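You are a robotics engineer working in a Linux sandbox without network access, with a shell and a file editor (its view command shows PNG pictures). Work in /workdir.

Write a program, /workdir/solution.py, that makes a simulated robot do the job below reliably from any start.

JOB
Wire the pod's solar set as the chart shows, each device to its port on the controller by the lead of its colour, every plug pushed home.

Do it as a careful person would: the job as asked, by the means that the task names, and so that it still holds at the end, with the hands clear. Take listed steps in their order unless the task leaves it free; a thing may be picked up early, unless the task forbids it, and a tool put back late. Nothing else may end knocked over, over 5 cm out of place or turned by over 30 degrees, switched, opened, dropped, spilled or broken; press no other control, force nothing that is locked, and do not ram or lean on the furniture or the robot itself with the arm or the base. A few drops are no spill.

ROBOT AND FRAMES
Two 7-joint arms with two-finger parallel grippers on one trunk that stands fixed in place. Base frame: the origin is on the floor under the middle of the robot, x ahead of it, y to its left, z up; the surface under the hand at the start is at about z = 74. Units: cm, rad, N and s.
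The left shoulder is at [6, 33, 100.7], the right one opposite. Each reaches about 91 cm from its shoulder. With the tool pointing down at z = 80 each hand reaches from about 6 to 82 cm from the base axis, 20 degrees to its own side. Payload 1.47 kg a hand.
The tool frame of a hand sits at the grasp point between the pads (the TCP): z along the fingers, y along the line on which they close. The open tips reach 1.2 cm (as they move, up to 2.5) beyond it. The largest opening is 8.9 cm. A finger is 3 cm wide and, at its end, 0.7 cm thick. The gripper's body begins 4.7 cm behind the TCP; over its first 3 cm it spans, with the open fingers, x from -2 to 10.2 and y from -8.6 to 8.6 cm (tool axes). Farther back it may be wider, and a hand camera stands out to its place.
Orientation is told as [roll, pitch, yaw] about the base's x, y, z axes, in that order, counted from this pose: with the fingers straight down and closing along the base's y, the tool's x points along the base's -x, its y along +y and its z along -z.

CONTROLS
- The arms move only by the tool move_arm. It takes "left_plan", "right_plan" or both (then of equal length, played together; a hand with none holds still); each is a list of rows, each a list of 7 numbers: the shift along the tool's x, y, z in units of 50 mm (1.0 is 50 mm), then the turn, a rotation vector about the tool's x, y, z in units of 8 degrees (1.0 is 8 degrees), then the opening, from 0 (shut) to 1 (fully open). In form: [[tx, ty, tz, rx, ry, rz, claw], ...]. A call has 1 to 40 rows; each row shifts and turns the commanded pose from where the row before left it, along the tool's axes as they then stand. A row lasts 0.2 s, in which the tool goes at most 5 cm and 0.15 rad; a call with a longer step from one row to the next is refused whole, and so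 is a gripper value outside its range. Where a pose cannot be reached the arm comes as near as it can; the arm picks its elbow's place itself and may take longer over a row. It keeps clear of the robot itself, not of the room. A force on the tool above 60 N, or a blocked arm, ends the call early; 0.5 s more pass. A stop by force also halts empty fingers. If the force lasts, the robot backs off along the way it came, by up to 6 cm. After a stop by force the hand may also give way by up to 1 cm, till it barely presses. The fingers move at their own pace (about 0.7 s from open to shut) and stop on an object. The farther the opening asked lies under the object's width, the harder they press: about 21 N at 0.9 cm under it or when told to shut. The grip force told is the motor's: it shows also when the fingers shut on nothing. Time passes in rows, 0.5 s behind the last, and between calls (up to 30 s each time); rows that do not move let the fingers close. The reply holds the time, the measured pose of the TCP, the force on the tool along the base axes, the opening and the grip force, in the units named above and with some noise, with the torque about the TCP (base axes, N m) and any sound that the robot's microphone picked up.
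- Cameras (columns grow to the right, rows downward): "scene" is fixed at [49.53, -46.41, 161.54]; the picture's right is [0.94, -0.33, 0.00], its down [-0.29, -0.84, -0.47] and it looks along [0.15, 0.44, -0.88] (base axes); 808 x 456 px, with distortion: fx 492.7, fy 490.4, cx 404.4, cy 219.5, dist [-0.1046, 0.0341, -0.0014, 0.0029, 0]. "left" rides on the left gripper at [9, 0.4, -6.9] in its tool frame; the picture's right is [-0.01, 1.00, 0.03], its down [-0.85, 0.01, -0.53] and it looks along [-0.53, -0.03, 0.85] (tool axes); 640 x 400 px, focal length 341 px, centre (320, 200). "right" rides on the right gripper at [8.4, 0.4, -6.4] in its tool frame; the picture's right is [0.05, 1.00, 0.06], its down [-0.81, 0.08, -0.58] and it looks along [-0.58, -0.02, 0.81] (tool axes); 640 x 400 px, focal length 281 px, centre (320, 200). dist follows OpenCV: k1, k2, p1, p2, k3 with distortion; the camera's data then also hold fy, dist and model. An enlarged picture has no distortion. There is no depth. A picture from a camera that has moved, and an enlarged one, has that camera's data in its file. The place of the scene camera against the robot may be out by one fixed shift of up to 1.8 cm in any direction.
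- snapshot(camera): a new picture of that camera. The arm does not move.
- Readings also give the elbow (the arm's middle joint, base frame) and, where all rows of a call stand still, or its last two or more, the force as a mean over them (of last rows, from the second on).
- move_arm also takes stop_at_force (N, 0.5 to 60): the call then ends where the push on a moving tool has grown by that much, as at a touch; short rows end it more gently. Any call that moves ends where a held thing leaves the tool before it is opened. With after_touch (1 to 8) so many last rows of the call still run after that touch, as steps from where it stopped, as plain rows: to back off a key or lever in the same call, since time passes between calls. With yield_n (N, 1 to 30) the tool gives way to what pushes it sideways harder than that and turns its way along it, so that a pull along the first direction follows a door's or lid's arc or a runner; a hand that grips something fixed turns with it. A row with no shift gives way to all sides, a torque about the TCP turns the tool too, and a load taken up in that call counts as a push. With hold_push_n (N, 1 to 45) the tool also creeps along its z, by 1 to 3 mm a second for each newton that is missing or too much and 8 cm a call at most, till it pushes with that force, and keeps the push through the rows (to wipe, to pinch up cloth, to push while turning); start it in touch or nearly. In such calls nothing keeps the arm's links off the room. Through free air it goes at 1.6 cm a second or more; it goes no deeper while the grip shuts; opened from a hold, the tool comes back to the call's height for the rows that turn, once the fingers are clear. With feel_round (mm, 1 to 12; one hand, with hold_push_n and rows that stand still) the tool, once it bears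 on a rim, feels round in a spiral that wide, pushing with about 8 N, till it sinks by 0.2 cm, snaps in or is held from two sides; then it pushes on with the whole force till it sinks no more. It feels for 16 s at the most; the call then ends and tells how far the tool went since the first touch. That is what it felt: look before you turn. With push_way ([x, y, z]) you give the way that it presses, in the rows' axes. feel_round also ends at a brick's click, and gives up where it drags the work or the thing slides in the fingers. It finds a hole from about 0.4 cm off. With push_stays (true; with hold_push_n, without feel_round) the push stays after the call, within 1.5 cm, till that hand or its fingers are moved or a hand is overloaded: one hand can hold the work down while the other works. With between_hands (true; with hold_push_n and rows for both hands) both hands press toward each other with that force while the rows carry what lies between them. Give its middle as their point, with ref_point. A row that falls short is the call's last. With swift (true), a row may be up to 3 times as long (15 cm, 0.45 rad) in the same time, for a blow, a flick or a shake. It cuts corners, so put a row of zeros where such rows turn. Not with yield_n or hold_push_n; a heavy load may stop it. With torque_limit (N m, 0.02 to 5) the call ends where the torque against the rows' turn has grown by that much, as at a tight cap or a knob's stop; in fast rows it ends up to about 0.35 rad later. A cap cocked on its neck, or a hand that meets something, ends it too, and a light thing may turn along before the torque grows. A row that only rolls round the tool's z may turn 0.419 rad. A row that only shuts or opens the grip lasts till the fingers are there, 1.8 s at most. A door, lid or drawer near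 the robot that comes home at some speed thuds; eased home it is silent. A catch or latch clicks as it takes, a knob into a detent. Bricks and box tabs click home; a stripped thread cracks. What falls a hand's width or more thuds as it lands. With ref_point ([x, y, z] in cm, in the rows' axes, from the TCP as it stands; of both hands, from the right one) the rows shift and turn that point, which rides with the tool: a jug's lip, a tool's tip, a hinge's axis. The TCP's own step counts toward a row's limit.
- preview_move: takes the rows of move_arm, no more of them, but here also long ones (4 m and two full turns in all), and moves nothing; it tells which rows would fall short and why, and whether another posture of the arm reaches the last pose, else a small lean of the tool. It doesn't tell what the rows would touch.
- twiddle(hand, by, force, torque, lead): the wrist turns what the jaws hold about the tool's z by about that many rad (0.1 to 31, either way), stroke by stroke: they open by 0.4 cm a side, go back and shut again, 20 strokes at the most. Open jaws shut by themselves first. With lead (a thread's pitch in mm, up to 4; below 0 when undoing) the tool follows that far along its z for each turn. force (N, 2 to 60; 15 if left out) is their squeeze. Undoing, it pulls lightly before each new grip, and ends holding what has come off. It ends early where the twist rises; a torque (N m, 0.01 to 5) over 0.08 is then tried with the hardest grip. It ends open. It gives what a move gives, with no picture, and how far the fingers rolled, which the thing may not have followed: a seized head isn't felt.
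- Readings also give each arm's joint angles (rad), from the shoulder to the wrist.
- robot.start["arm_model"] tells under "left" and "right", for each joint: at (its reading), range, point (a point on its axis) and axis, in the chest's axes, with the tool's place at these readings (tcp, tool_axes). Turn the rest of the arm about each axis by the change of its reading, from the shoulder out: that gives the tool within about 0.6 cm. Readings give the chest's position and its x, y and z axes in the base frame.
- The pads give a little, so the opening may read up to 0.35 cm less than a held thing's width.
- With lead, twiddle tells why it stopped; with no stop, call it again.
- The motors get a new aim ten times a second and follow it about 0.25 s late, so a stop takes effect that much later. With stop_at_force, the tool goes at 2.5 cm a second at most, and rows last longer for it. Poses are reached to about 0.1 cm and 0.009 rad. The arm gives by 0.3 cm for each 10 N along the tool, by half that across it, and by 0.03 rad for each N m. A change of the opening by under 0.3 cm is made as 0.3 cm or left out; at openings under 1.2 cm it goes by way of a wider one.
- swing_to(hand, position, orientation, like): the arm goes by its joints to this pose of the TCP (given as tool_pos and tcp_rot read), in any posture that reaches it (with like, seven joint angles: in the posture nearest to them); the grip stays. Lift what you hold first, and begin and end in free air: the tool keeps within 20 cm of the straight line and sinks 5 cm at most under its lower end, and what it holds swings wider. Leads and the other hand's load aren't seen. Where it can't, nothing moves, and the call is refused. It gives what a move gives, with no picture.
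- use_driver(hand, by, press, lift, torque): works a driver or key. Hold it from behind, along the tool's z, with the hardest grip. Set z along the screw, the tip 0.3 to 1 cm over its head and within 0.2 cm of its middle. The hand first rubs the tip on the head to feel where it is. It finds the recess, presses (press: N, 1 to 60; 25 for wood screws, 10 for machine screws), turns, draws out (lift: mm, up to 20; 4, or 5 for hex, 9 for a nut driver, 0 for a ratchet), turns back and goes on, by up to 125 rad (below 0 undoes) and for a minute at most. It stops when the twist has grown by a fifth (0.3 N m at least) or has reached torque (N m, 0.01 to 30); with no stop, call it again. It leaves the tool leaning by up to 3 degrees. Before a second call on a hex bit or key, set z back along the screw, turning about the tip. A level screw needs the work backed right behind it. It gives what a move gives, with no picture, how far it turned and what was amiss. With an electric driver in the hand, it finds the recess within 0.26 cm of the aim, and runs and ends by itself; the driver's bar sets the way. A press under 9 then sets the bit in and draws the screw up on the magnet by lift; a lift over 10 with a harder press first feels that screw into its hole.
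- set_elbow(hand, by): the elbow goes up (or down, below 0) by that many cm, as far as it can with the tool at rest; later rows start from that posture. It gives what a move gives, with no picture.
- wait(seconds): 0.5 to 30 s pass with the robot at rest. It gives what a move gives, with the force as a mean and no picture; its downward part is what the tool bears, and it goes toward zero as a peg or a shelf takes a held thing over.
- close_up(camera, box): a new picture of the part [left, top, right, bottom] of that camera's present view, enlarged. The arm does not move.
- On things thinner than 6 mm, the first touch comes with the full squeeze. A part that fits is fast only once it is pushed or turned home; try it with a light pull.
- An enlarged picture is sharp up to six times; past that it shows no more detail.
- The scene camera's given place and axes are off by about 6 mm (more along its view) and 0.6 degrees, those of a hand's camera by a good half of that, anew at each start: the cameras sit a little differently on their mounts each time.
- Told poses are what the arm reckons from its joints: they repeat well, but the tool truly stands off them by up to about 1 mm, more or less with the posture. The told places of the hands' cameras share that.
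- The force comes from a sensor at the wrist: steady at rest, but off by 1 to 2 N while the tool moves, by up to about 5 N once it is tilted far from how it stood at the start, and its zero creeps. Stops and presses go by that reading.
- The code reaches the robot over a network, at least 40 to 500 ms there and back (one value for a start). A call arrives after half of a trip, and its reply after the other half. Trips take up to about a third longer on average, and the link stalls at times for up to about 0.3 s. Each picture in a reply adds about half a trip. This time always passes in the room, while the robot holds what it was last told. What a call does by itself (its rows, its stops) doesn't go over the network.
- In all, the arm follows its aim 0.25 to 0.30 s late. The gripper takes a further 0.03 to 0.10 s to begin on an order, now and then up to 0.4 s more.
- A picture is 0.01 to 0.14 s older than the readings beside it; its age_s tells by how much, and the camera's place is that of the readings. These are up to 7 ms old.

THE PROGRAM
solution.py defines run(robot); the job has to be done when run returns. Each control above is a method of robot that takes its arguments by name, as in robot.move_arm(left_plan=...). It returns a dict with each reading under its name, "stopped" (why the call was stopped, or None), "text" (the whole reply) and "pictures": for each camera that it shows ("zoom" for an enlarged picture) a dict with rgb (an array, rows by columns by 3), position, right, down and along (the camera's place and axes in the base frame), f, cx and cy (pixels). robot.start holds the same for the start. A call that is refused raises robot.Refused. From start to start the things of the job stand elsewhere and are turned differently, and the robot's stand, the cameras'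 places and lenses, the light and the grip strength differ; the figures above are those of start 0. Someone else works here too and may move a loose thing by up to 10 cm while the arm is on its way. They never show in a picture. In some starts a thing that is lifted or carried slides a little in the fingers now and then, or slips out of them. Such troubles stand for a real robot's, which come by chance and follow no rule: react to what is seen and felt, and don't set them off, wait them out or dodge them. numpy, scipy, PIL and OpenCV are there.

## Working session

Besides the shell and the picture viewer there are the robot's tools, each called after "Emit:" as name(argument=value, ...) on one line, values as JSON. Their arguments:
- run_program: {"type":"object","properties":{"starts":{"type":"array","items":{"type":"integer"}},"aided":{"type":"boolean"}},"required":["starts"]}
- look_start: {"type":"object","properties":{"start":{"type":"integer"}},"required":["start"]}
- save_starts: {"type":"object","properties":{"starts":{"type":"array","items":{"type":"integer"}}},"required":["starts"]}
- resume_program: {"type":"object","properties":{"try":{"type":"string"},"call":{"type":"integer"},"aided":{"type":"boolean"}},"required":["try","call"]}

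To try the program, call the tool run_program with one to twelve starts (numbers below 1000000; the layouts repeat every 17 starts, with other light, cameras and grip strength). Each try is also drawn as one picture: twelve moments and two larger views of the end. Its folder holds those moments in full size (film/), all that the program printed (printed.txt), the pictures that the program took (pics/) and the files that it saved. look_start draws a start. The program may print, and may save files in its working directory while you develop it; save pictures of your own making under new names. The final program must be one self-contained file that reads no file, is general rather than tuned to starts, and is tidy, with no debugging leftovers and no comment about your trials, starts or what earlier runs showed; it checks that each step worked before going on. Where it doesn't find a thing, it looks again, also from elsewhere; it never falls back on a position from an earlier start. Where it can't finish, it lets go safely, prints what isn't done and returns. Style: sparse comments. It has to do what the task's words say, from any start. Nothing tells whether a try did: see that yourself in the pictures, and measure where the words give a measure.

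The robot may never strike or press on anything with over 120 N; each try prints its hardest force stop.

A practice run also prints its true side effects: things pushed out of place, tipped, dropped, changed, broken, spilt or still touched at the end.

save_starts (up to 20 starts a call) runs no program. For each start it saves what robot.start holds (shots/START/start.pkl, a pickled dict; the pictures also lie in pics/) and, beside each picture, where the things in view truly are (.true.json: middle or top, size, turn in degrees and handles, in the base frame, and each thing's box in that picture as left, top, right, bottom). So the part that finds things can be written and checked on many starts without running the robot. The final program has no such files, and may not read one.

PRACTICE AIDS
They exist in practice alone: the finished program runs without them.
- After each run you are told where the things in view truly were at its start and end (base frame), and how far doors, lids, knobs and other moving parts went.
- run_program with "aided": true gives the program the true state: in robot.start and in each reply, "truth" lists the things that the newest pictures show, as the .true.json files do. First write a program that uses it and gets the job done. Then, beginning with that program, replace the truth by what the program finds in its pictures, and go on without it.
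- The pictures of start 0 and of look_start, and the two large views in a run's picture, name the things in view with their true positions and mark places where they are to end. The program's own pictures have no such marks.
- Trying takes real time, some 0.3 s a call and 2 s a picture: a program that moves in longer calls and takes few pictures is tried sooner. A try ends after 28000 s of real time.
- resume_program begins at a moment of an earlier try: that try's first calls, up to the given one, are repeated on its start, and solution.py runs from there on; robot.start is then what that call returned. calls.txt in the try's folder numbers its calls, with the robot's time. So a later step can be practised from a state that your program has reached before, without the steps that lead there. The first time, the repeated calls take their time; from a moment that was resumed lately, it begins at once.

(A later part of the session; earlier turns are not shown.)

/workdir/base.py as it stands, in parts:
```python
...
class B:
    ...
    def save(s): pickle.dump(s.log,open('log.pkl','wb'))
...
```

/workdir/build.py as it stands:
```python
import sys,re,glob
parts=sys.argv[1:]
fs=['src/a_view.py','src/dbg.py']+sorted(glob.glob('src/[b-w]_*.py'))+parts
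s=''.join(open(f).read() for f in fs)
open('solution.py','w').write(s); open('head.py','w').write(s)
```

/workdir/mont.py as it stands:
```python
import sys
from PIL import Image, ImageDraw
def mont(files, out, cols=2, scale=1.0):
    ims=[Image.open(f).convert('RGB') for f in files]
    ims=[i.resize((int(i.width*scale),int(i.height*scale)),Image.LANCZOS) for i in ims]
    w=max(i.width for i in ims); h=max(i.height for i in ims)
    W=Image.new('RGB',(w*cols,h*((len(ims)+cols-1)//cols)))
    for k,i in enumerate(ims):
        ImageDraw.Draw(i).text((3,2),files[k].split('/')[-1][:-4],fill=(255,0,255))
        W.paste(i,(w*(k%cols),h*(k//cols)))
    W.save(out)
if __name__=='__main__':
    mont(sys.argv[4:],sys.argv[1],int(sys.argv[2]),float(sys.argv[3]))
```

```bash
cd /workdir; ./lg | tr -s ' ' | grep -E "PLUG|touch|>|expected" | grep -v "as much as was asked" | cut -c1-170
```

```text
[35] PLUG red [ 64.9 -18.5 74.3] [ 0.15 -0.99 0. ]
[43] touch [0.03 0.03 0.01]
[51] expected [-0.43 0. 2.47]
[60] > heard: snap
[71] PLUG red [58.7 25.7 74.3] [-0.39 0.92 0. ]
[79] touch [ 0.05 -0.04 0.1 ]
[87] expected [-0.45 0. 2.52]
[96] > heard: snap
[107] PLUG purple [49.1 18.1 74.3] [-0.71 0.71 0. ]
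[115] touch [ 0.02 -0.04 0.06]
[123] expected [-0.43 0. 2.52]
[132] > heard: snap
[143] PLUG purple [ 50.2 -26.1 74.3] [-0.05 -1. 0. ]
[151] touch [0.05 0.02 0.4 ]
[159] expected [-0.33 0. 2.81]
[166] > heard: snap
[177] PLUG green [57.9 12. 74.3] [0. 1. 0.]
[185] touch [ 0.01 -0.04 0.06]
[193] expected [-0.39 0. 2.53]
[202] > heard: snap
[213] PLUG green [ 59.2 -31.8 74.3] [-0.25 -0.97 0. ]
[221] touch [ 0.03 -0.01 0.04]
[229] expected [-0.42 0. 2.46]
[238] > heard: snap
[249] PLUG blue [60.3 3.7 74.3] [0. 1. 0.]
[257] touch [0. 0.02 0.07]
[265] expected [-0.4 0. 2.51]
[273] > heard: snap
[284] PLUG blue [ 64.2 -36.1 74.3] [-0.2 -0.98 0. ]
[292] touch [0.18 0.08 0.52]
[300] expected [-0.26 0. 2.96]
[312] > stopped in row 9 (right hand): the held thing left the tool; the commanded pose is now the measured one
[321] PLUG yellow [ 62.8 -35.9 74.3] [ 0.09 -1. 0. ]
[329] touch [-0. 0.02 0.05]
[337] expected [-0.43 0. 2.45]
[345] > heard: snap
[356] PLUG yellow [55.1 6.6 74.3] [-0.49 0.87 0. ]
[364] touch [0.06 0.01 0.09]
[372] expected [-0.42 0. 2.51]
[380] > heard: snap
```

```bash
cd /workdir
D=runs/008_start11; python3 mont.py v/a.png 3 0.66 $D/p*scene_hover.png $D/film/11*; python3 mont.py v/b.png 3 0.8 $(ls $D/p*t_hover.png | sed -n '2p;4,10p') $(ls $D/p*_pre.png | sed -n '15p')
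```

```text
(no output)
```

View /workdir/v/a.png

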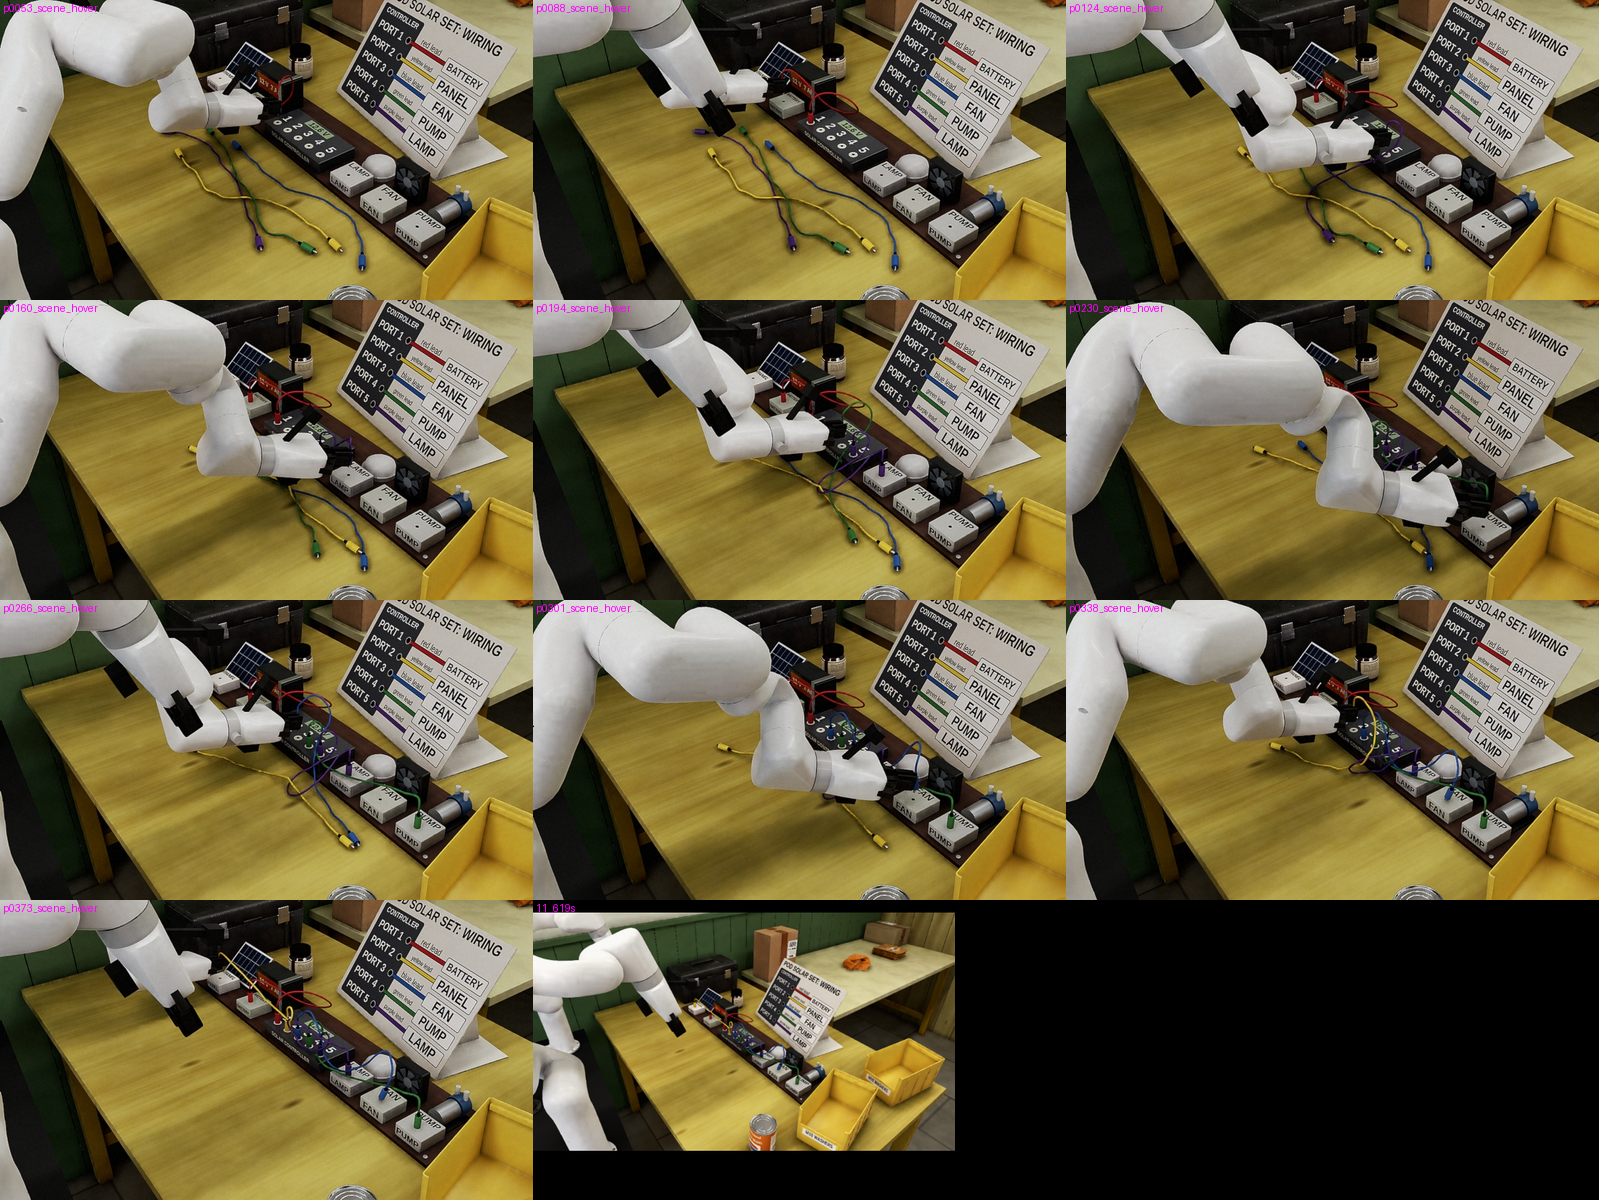

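View /workdir/v/b.png

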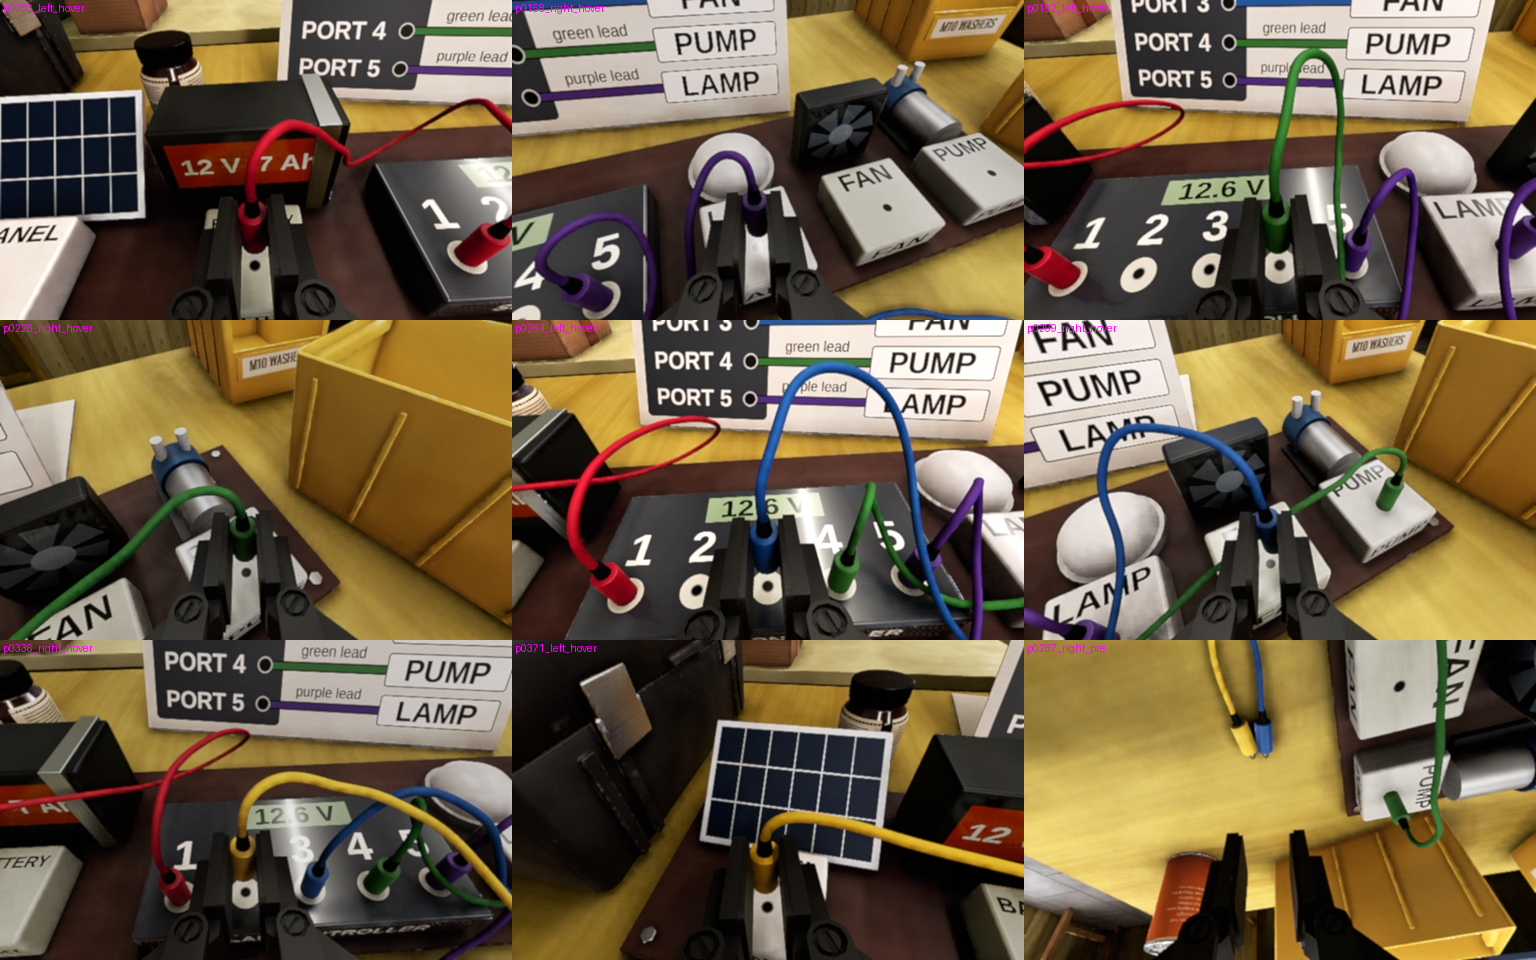

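```bash
cd /workdir
D=runs/008_start11; cat > crop.py <<'EOF'
import sys
from PIL import Image, ImageDraw
out,cols,size=sys.argv[1],int(sys.argv[2]),int(sys.argv[3]); F=sys.argv[4:]
w=int(size*0.8)
W=Image.new('RGB',(w*cols,size*((len(F)+cols-1)//cols)))
for k,f in enumerate(F):
    i=Image.open(f).convert('RGB'); i=i.crop((i.width//2-160,0,i.width//2+160,i.height)).resize((w,size),Image.LANCZOS)
    ImageDraw.Draw(i).text((2,1),f.split('/')[-1][1:-4],fill=(255,0,255)); W.paste(i,(w*(k%cols),size*(k//cols)))
W.save(out)
EOF
python3 crop.py v/a.png 8 240 $(ls $D/p*_pre.png | sed -n '2p;8p;10p;12p;14p;16p;18p;20p') $(for t in low held out; do ls $D/p*_$t.png | sed -n '1p;4,10p'; done); ./lg | tr -s ' ' | sed -n '/^\[372\]/,/^\[385\]/p' | cut -c1-130
```

```text
[372] TRUE [69.5, 30.4, 81.7] tilt 2 [79.5, 84.0] in tool [-0.41 0.04 2.45]
[372] expected [-0.42 0. 2.51]
[374] L [67.34 29.72 81.16] [18.3 75.1] F [-0.8 -1.3 0. ] w 1.33 22.6
[375] L [67.29 29.73 80.56] [18.4 75.3] F [-1.8 -0.6 2.7] w 1.33 22.5
[375] depth [ 0.03 -0.02 0.18] [-1. 0.7 2.7]
[375] TRUE [69.4, 30.4, 79.5] tilt 2 [77.3, 81.8] in tool [-0.46 0.03 2.41]
[376] L [67.3 29.73 80.48] [18.4 75.4] F [-2.5 -0.7 4.2] w 1.33 23.0
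[377] L [67.32 29.72 80.37] [18.4 75.3] F [-1.9 -0.4 6.8] w 1.33 22.7
[377] depth [ 0. -0.01 0.37] [-1.1 0.9 6.8]
[377] TRUE [69.4, 30.4, 79.4] tilt 2 [77.1, 81.6] in tool [-0.38 0.01 2.36]
[378] L [67.3 29.71 80.3 ] [18.2 75.4] F [-1.1 0.2 9.6] w 1.33 22.8
[378] depth [0.02 0. 0.44] [-0.3 1.5 9.6]
[378] TRUE [69.4, 30.4, 79.3] tilt 2 [77.0, 81.5] in tool [-0.41 0. 2.39]
[379] L [67.27 29.72 80.21] [18.4 75.5] F [-0.6 0.6 13.1] w 1.33 22.5
[379] depth [ 0.05 -0.01 0.53] [ 0.2 1.9 13.1]
[379] TRUE [69.4, 30.4, 79.2] tilt 2 [77.0, 81.4] in tool [-0.42 0.03 2.42]
[380] L [67.31 29.75 79.93] [18.3 75. ] F [ 0.2 1.5 12.3] w 1.33 23.2
[380] > heard: snap
[380] depth [ 0.01 -0.04 0.81] [ 1. 2.8 12.3]
[380] TRUE [69.4, 30.4, 78.9] tilt 1 [76.6, 81.1] in tool [-0.43 0.03 2.38]
[381] L [67.28 29.74 79.81] [18.4 75.3] F [ 0.2 1.6 16.8] w 1.3 22.8
[381] depth [ 0.04 -0.03 0.93] [ 1. 2.9 16.8]
[381] TRUE [69.4, 30.4, 78.8] tilt 1 [76.6, 81.0] in tool [-0.41 0.04 2.4 ]
[382] L [67.28 29.74 79.81] [18.5 75.2] F [ 0.5 -0.8 -2.2] w 1.3 22.9
[383] L [67.28 29.75 79.9 ] [18.4 75.2] F [-0.6 -0.9 -0.1] w 2.41 0.1
[384] L [62.7 28.19 81.21] [18.4 75.2] F [-1. -0.4 -0.1] w 2.41 0.0
[385] TRUE [69.4, 30.4, 78.8] tilt 1 [76.6, 81.0] in tool [-0.52 0.03 7.44]
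```

View /workdir/v/a.png

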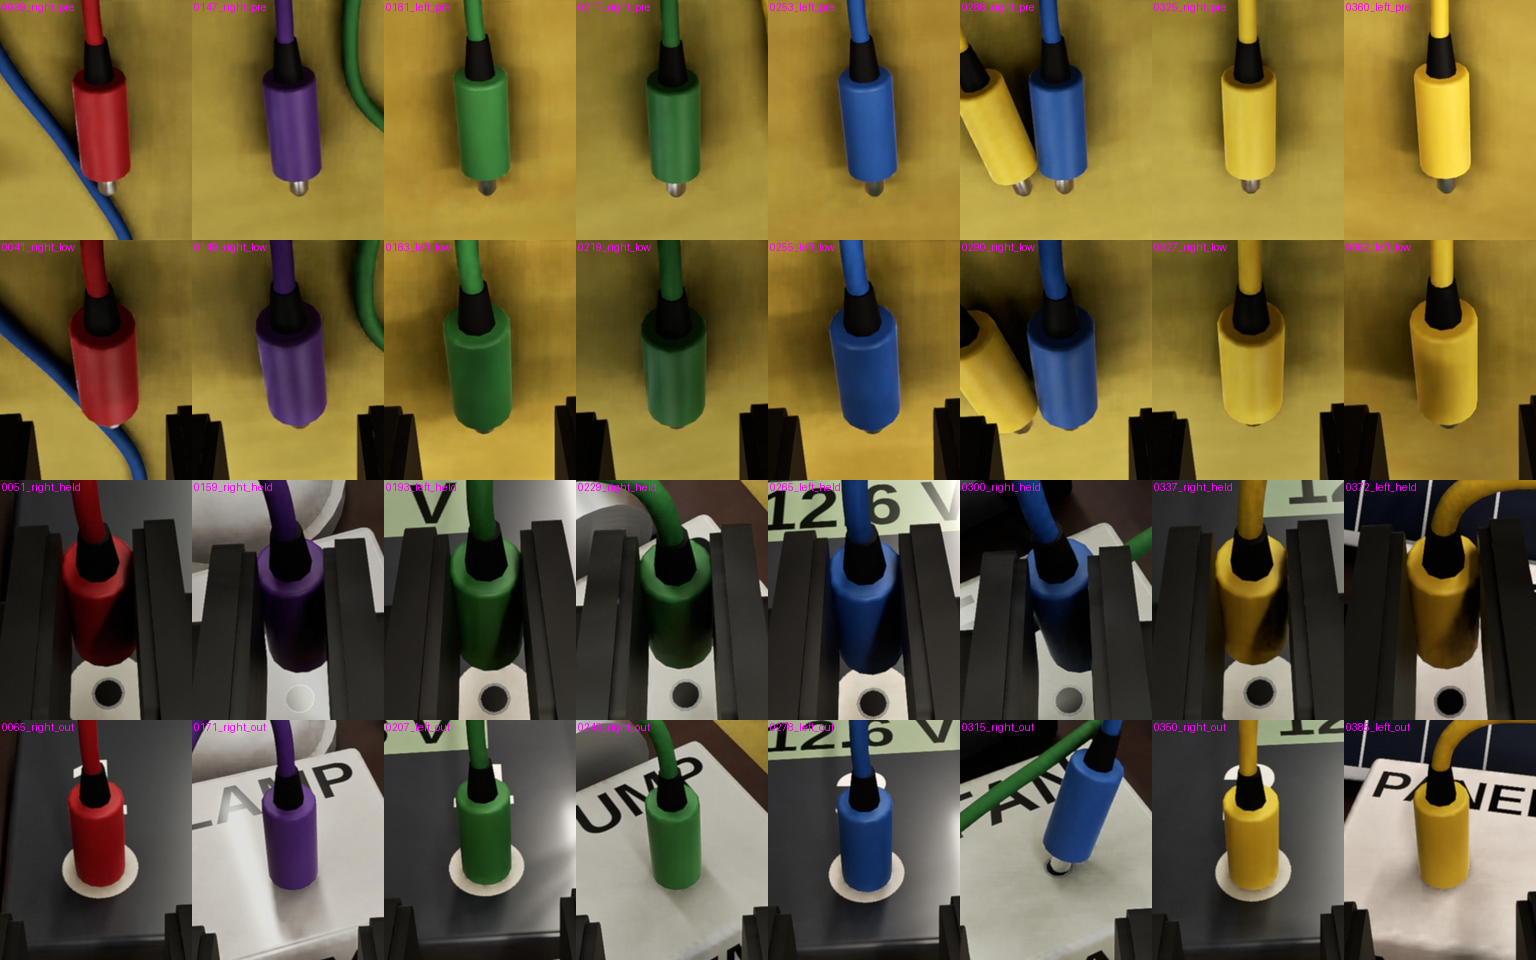

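Emit:
save_starts(starts=[17,18,19,20,21,22,23,24,25,26,27,28,29,30,31,32,33,45,62,79])

```text
shots/17: start.pkl, pics/000_scene.true.json, pics/000_right.true.json, pics/000_left.true.json
shots/18: start.pkl, pics/000_scene.true.json, pics/000_right.true.json, pics/000_left.true.json
shots/19: start.pkl, pics/000_scene.true.json, pics/000_right.true.json, pics/000_left.true.json
shots/20: start.pkl, pics/000_scene.true.json, pics/000_right.true.json, pics/000_left.true.json
shots/21: start.pkl, pics/000_scene.true.json, pics/000_right.true.json, pics/000_left.true.json
shots/22: start.pkl, pics/000_scene.true.json, pics/000_right.true.json, pics/000_left.true.json
shots/23: start.pkl, pics/000_scene.true.json, pics/000_right.true.json, pics/000_left.true.json
shots/24: start.pkl, pics/000_scene.true.json, pics/000_right.true.json, pics/000_left.true.json
shots/25: start.pkl, pics/000_scene.true.json, pics/000_right.true.json, pics/000_left.true.json
shots/26: start.pkl, pics/000_scene.true.json, pics/000_right.true.json, pics/000_left.true.json
shots/27: start.pkl, pics/000_scene.true.json, pics/000_right.true.json, pics/000_left.true.json
shots/28: start.pkl, pics/000_scene.true.json, pics/000_right.true.json, pics/000_left.true.json
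shots/29: start.pkl, pics/000_scene.true.json, pics/000_right.true.json, pics/000_left.true.json
shots/30: start.pkl, pics/000_scene.true.json, pics/000_right.true.json, pics/000_left.true.json
shots/31: start.pkl, pics/000_scene.true.json, pics/000_right.true.json, pics/000_left.true.json
shots/32: start.pkl, pics/000_scene.true.json, pics/000_right.true.json, pics/000_left.true.json
shots/33: start.pkl, pics/000_scene.true.json, pics/000_right.true.json, pics/000_left.true.json
shots/45: start.pkl, pics/000_scene.true.json, pics/000_right.true.json, pics/000_left.true.json
shots/62: start.pkl, pics/000_scene.true.json, pics/000_right.true.json, pics/000_left.true.json
shots/79: start.pkl, pics/000_scene.true.json, pics/000_right.true.json, pics/000_left.true.json
```

```bash
cd /workdir
python3 - <<'EOF'
import json,glob,cv2,numpy as np
np.set_printoptions(precision=2,suppress=True,linewidth=200)
S={};tiles=[];Y=[]
for f in sorted(glob.glob('shots/*/pics/000_[lr]*.true.json')):
    im=cv2.imread(f.replace('.true.json','.png'))[...,::-1]; hsv=cv2.cvtColor(cv2.blur(im,(3,3)).astype(np.float32)/255,cv2.COLOR_RGB2HSV)
    bg=cv2.medianBlur(np.ascontiguousarray(im),61); bh=cv2.cvtColor(bg.astype(np.float32)/255,cv2.COLOR_RGB2HSV); first=True
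    for t in json.load(open(f))['things']:
        if 'plug' in t['name'] and 'box' in t:
            b=t['box']; u,v=(b[0]+b[2])//2,(b[1]+b[3])//2
            if not(35<u<605 and 20<v<380) or hsv[v,u,2]<0.15 or hsv[v,u,1]<0.25: continue
            c=t['name'].split()[0]; x=hsv[v,u].copy()
            if c=='red': x[0]=(x[0]+180)%360-180
            S.setdefault(c,[]).append(x)
            if bh[v,u,2]>0.35: S.setdefault('table',[]).append(bh[v,u])
            if c=='yellow':
                p=cv2.blur(im,(3,3))[v,u].astype(float); q=bg[v,u].astype(float)
                Y.append(((min(p[:2])-p[2])/max(1,min(q[:2])-q[2]),f.split('/')[1],im[v-20:v+20,u-35:u+35],p,q))
for c,x in S.items(): print(c,len(x),*np.percentile(x,[1,5,50,95,99],axis=0).T)
Y.sort(key=lambda y:y[0]); print([(round(float(y[0]),2),y[1]) for y in Y[:24]])
cv2.imwrite('v/a.png',cv2.resize(np.vstack([np.hstack([y[2] for y in Y[i*6:i*6+6]]) for i in range(4)]),None,fx=3,fy=3,interpolation=cv2.INTER_CUBIC)[...,::-1])
EOF
```

```text
yellow 98 [44.87 46.27 52.16 61.01 65.15] [0.48 0.51 0.61 0.77 0.81] [0.72 0.76 0.91 1.   1.  ]
table 500 [ 13.01  21.52  38.61  60.   340.1 ] [0.15 0.24 0.39 0.57 0.65] [0.36 0.39 0.58 0.79 0.89]
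red 114 [-9.88 -8.2  -0.46  6.17  7.49] [0.58 0.61 0.72 0.87 0.9 ] [0.45 0.5  0.65 0.86 0.94]
purple 101 [254.21 256.52 266.79 279.13 282.  ] [0.39 0.42 0.55 0.67 0.68] [0.27 0.33 0.53 0.7  0.81]
blue 109 [211.36 213.53 218.18 223.11 223.8 ] [0.54 0.56 0.67 0.79 0.8 ] [0.44 0.47 0.64 0.81 0.96]
green 106 [111.43 113.26 127.28 136.1  140.57] [0.36 0.39 0.47 0.57 0.62] [0.31 0.37 0.49 0.71 0.74]
[(1.34, '11'), (1.43, '11'), (1.52, '13'), (1.8, '22'), (1.89, '22'), (2.04, '62'), (2.08, '6'), (2.09, '29'), (2.12, '20'), (2.13, '12'), (2.14, '14'), (2.14, '79'), (2.15, '28'), (2.19, '17'), (2.19, '1'), (2.23, '79'), (2.25, '28'), (2.27, '14'), (2.28, '79'), (2.33, '8'), (2.37, '6'), (2.38, '26'), (2.38, '6'), (2.39, '9')]
```

View /workdir/v/a.png

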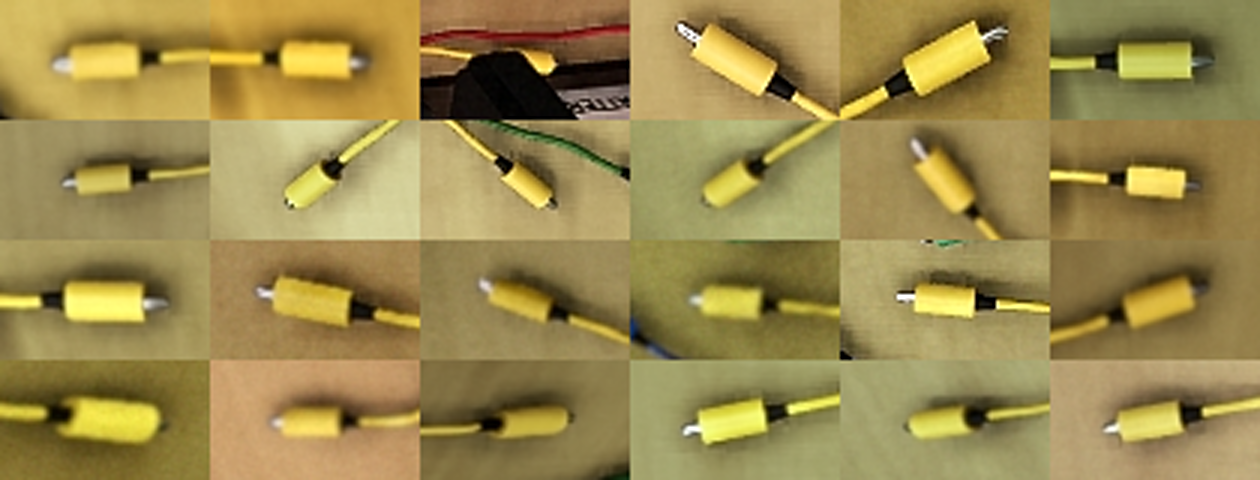

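```bash
cd /workdir && ls -la && ls src runs | head -100
```

```text
total 128
drwxr-xr-x  8 agent agent  4096 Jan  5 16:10 .
drwxr-xr-x 22 root  root   4096 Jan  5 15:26 ..
-rw-r--r--  1 agent agent  3649 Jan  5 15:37 base.py
-rw-r--r--  1 agent agent   215 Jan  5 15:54 build.py
-rw-r--r--  1 agent agent   567 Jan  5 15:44 cal0.pkl
-rw-r--r--  1 agent agent   567 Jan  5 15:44 cal11.pkl
-rw-r--r--  1 agent agent   464 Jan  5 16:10 crop.py
-rw-r--r--  1 agent agent 22288 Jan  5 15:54 head.py
-rwxr-xr-x  1 agent agent    98 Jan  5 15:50 lg
-rw-r--r--  1 agent agent  5302 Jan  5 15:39 lib.py
-rw-r--r--  1 agent agent   620 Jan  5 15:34 mont.py
-rw-r--r--  1 agent agent   230 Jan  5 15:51 off.py
drwxr-xr-x  2 agent agent  4096 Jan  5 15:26 pics
drwxr-xr-x 17 agent agent  4096 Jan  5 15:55 runs
drwxr-xr-x 39 agent agent  4096 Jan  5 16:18 shots
-rw-r--r--  1 agent agent 22288 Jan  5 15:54 solution.py
drwxr-xr-x  2 agent agent  4096 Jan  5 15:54 src
drwxr-xr-x  3 agent agent  4096 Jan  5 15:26 start0
-rw-r--r--  1 agent agent  1745 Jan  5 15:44 t_ba.py
drwxr-xr-x  2 agent agent  4096 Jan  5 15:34 v
runs:
002_start0
003_start0
003_start1
003_start11
003_start13
003_start15
003_start16
003_start3
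003_start5
004_start0
004_start11
005_start0
006_start0
007_start0
008_start11

src:
a_view.py
b_board.py
c_hand.py
d_survey.py
dbg.py
x_aided.py
```

```bash
cd /workdir && cat src/a_view.py src/b_board.py src/c_hand.py
```

```text
import cv2
import numpy as np
from scipy import ndimage
from scipy.optimize import least_squares
from scipy.spatial.transform import Rotation as Rot

UP = np.array([0.0, 0.0, 1.0])
SIDE = {"left": 1, "right": -1}


def unit(v):
    return v / np.linalg.norm(v)


def wrap(a):
    return (a + np.pi) % (2 * np.pi) - np.pi


def heading(a):
    return np.array([np.cos(a), np.sin(a), 0.0])


def bearing(v):
    return np.arctan2(v[1], v[0])


class View:
    """A picture with its camera; fix is the shift and turn that corrects the told mount."""

    def __init__(self, pic, fix=np.zeros(6)):
        self.pic = pic
        self.rgb = np.ascontiguousarray(pic["rgb"])
        axes = np.array([pic["right"], pic["down"], pic["along"]], float)
        self.eye = np.array(pic["position"], float) + fix[:3] @ axes
        self.axes = Rot.from_rotvec(fix[3:]).as_matrix() @ axes
        self.f = pic["f"]
        self.M = np.array([[self.f, 0, pic["cx"]], [0, pic.get("fy", self.f), pic["cy"]], [0, 0, 1]]) @ self.axes
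        self.size = np.array(self.rgb.shape[1::-1])

    def project(self, points):
        h = (np.asarray(points) - self.eye) @ self.M.T
        return h[..., :2] / np.maximum(h[..., 2:], 1e-3)

    def sees(self, points, margin=0):
        u = self.project(points)
        return np.all((u >= margin) & (u <= self.size - 1 - margin), -1)

    def ray(self, u):
        return unit(np.linalg.solve(self.M, [u[0], u[1], 1.0]))

    def on_level(self, u, z):
        d = self.ray(u)
        return self.eye + d * (z - self.eye[2]) / d[2]

    def flatten(self, grid, image=None):
        """The picture as it would lie on the grid's plane, and where it has content."""
        H = self.M @ np.column_stack([grid.ex, grid.ey, grid.origin - self.eye])
        image = self.rgb if image is None else image
        out = cv2.warpPerspective(image, H, grid.shape[::-1], flags=cv2.INTER_LINEAR | cv2.WARP_INVERSE_MAP,
                                  borderMode=cv2.BORDER_REPLICATE)
        return out, self.sees(grid.points())


class Grid:
    """A level raster as seen from above, with the heading `turn` upward; scale in cells per cm."""

    def __init__(self, centre, half_wide, half_deep, scale, turn=0.0):
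        self.scale = scale
        self.ex, self.ey = heading(turn - np.pi / 2) / scale, -heading(turn) / scale
        cols, rows = int(half_wide * scale), int(half_deep * scale)
        self.shape = (2 * rows + 1, 2 * cols + 1)
        self.origin = np.asarray(centre, float) - cols * self.ex - rows * self.ey

    def point(self, col, row):
        return self.origin + np.multiply.outer(col, self.ex) + np.multiply.outer(row, self.ey)

    def points(self):
        return self.point(*np.meshgrid(np.arange(self.shape[1]), np.arange(self.shape[0])))

    def cell(self, points):
        return (np.asarray(points) - self.origin) @ np.column_stack([self.ex, self.ey]) * self.scale ** 2


def grey(rgb):
    return cv2.cvtColor(rgb, cv2.COLOR_RGB2GRAY).astype(np.float32)


def peaks(score, least, apart):
    """Local maxima as (value, column, row), to a fraction of a cell, the highest first."""
    top = (score >= ndimage.maximum_filter(score, apart)) & (score > least)
    top[[0, -1]] = top[:, [0, -1]] = False
    found = []
    for r, c in zip(*np.nonzero(top)):
        shift = [0.5 * (b - a) / max(2 * m - a - b, 1e-9) for a, m, b in (score[r, c - 1:c + 2], score[r - 1:r + 2, c])]
        found.append((float(score[r, c]), c + shift[0], r + shift[1]))
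    return sorted(found, reverse=True)


def socket_scores(view, grid, ringed):
    """How much each cell looks like a socket: a dark hole in white, on the controller within a ring."""
    image, seen = view.flatten(grid)
    n = int((1.25 if ringed else 0.7) * grid.scale)
    radius = np.hypot(*np.mgrid[-n:n + 1, -n:n + 1]) / grid.scale
    pattern = ((radius > 0.33) & ((radius < 1.0) | (not ringed))).astype(np.float32)
    pattern = cv2.GaussianBlur(pattern, (0, 0), 0.07 * grid.scale)
    image = np.pad(grey(image), n, "edge")
    score = cv2.matchTemplate(image, pattern, cv2.TM_CCOEFF_NORMED)
    return score * ndimage.minimum_filter(seen, 2 * n + 1)


def find_ports(view, z):
    """The controller's five ports from left to right, or None."""
    grid = Grid([68, view.eye[1] / 2, z], 34, 18, 8)
    found = peaks(socket_scores(view, grid, True), 0.5, 15)[:25]
    points = np.array([grid.point(c, r) for _, c, r in found])
    best = (0, None)
    for first in points:
        for last in points:
            span = first - last
            if not 14 < np.linalg.norm(span) < 20 or span[1] < 2 * abs(span[0]):
                continue
            miss = np.linalg.norm(points[:, None] - np.linspace(first, last, 5), axis=2)
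            total = sum(found[i][0] for i in miss.argmin(0))
            if miss.min(0).max() < 0.25 and total > max(best[0], 3.3):
                best = (total, points[miss.argmin(0)])
    return best[1]


def find_hole(view, guess, reach, least=0.8):
    """The middle of the socket's hole near guess, on guess's level, or None."""
    grid = Grid(guess, reach + 0.8, reach + 0.8, 20)
    for _, c, r in peaks(socket_scores(view, grid, False), least, 9):
        if np.linalg.norm(grid.point(c, r) - guess) < reach:
            return grid.point(c, r)
    return None


TOOL_DOWN = np.diag([-1.0, 1.0, -1.0])
WIDEST = 8.9


def attitude(turn, tilt):
    """Tool axes with the camera toward the heading `turn` and the fingers raised that way by `tilt`."""
    c, s, ct, st = np.cos(turn), np.sin(turn), np.cos(tilt), np.sin(tilt)
    return np.array([[ct * c, s, st * c], [ct * s, -c, st * s], [st, 0, -ct]])


def spin(vector):
    return cv2.Rodrigues(np.asarray(vector, float))[0]


def turn_vector(matrix):
    return Rot.from_matrix(matrix).as_rotvec()


class Setback(Exception):
    """A step that didn't work."""


class Hand:
    def __init__(self, robot, name):
        self.robot, self.name, self.side = robot, name, SIDE[name]
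        if "arm_model" not in robot.start: robot.start.update({k: v for k, v in DBG.first().items() if k in ("arm_model",)})  #DBG
        self.model = {key: np.array(value, float) for key, value in robot.start["arm_model"][name].items()}
        self.chest = np.array(robot.start["chest position"], float)
        self.shoulder = self.chest + self.model["point"][0]
        self.fix = np.zeros(6)
        self.read(robot.start)
        self.aim = (self.pos, self.R)
        self.opening = self.width
        self.mount = None

    def read(self, reply, tag=""):
        self.pos = np.array(reply[self.name + "_tool_pos"], float)
        self.R = Rot.from_euler("xyz", reply[self.name + "_tcp_rot"]).as_matrix() @ TOOL_DOWN
        self.force = np.array(reply[self.name + "_contact_force"], float)
        self.width = reply[self.name + "_width"]
        self.joints = np.array(reply[self.name + "_joint angles"], float)
        self.text = reply["text"]
        if reply["stopped"] or "out of reach" in self.text:
            self.aim = (self.pos, self.R)
        DBG.reply(self, reply, tag)  #DBG
        return reply["stopped"]

    @property
    def angles(self):
        return np.arctan2(self.R[0, 1], -self.R[1, 1]), np.arctan2(self.R[2, 0], -self.R[2, 2])

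    def chain(self, q):
        """Points and axes of the joints, and the tool's place and axes, at the joint angles q."""
        m = self.model
        R, t = np.eye(3), self.chest
        points, axes = [], []
        for point, axis, angle in zip(m["point"], m["axis"], q - m["at"]):
            points.append(R @ point + t)
            axes.append(R @ axis)
            R = R @ spin(axis * angle)
            t = points[-1] - R @ point
        return np.array(points), np.array(axes), R @ m["tcp"] + t, R @ m["tool_axes"].T

    def posture(self, pos, R):
        """Joint angles for a pose with the elbow up and the wrist well bent, or None."""
        for twist in (0.0, -1.8):
            q = np.array([-self.side * bearing(pos - self.shoulder), 0.2, 0.2, 1.8, twist, 1.2, 0.0])
            _, axes, _, now = self.chain(q)
            q[6] = axes[6] @ turn_vector(R @ now.T)
            free = [0, 1, 3, 4, 5, 6]
            for _ in range(25):
                points, axes, tcp, now = self.chain(q)
                miss = np.r_[(pos - tcp) / 30, turn_vector(R @ now.T)]
                if np.abs(miss).max() < 1e-3:
                    break
                J = np.c_[np.cross(axes, tcp - points) / 30, axes][free].T
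                step = np.linalg.solve(J.T @ J + 1e-3 * np.eye(6), J.T @ miss)
                q[free] += step * min(1, 0.5 / np.abs(step).max())
            q = wrap(q)
            if np.abs(miss).max() < 1e-3 and 0.55 < q[3] < 3.0 and -2.75 < q[4] < 1.3 and q[5] > 0.3 and abs(q[6]) < 2.9:
                return q
        return None

    def swing(self, pos, R):
        like = self.posture(pos, R)
        if like is None:
            raise Setback(f"the {self.name} hand can't reach there")
        try:
            reply = self.robot.swing_to(hand=self.name, position=[float(v) for v in pos], like=like.tolist(),
                                        orientation=Rot.from_matrix(R @ TOOL_DOWN).as_euler("xyz").tolist())
        except self.robot.Refused as refusal:
            raise Setback(str(refusal))
        self.aim = (pos, R)
        if self.read(reply, "swing"):
            raise Setback(f"the {self.name} arm was stopped")

    def rows(self, way, step, turn):
        (pos, R), rows = self.aim, []
        for goal, goal_R in way:
            shift, twist = goal - pos, turn_vector(R.T @ goal_R)
            n = int(np.ceil(max(np.linalg.norm(shift) / step, np.linalg.norm(twist) / turn, 1)))
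            for _ in range(n):
                rows.append([*(R.T @ shift / n / 5), *(np.degrees(twist) / n / 8)])
                R = R @ spin(twist / n)
            pos = goal
        return rows

    def play(self, rows, **options):
        plan = [[float(v) for v in row] + [float(min(self.opening / WIDEST, 1))] for row in rows]
        for i in range(0, len(plan), 40):
            try:
                stopped = self.read(self.robot.move_arm(**{self.name + "_plan": plan[i:i + 40]}, **options))
            except self.robot.Refused as refusal:
                raise Setback(str(refusal))
            if stopped:
                return stopped
        return None

    def move(self, *way, step=3.0, turn=0.12, settle=0, **options):
        """Goes straight from pose to pose; tells why it was stopped, if it was."""
        rows = self.rows(way, step, turn) + [[0] * 6] * settle
        self.aim = way[-1]
        return self.play(rows, **options)

    def rest(self, rows=3, **options):
        return self.play([[0] * 6] * rows, **options)

    def grip(self, opening):
        self.opening = opening
        self.rest()

    def look(self, tag=""):
        view = View(self.robot.snapshot(camera=self.name)["pictures"][self.name], self.fix)
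        self.mount = (view.pic, self.pos, self.R)
        DBG.picture(self, view, tag)  #DBG
        return view

    def view_from(self, pos, R):
        """The camera's geometry with the tool at that pose."""
        pic, pos_then, R_then = self.mount
        change = R @ R_then.T
        moved = {key: change @ pic[key] for key in ("right", "down", "along")}
        return View({**pic, **moved, "position": pos + change @ (pic["position"] - pos_then)}, self.fix)

    def zoom(self, point, radius, tag=""):
        """An enlarged picture of what lies within radius of point."""
        view = self.view_from(self.pos, self.R)
        share = np.clip(2 * radius * view.f / ((point - view.eye) @ view.axes[2]) / view.size[1], 1 / 6, 0.9)
        corner = np.clip(view.project(point) - share * view.size / 2, 0, (1 - share) * view.size)
        box = [int(v) for v in (*corner, *(corner + share * view.size))]
        view = View(self.robot.close_up(camera=self.name, box=box)["pictures"]["zoom"], self.fix)
        DBG.picture(self, view, tag)  #DBG
        return view

    def facing(self, target, R, distance, above=0.12):
        """The tool's place from which the camera has target at that distance, clear of the fingers."""
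        view = self.view_from(np.zeros(3), R)
        return target - view.eye - distance * unit(view.axes[2] - above * view.axes[1])
```

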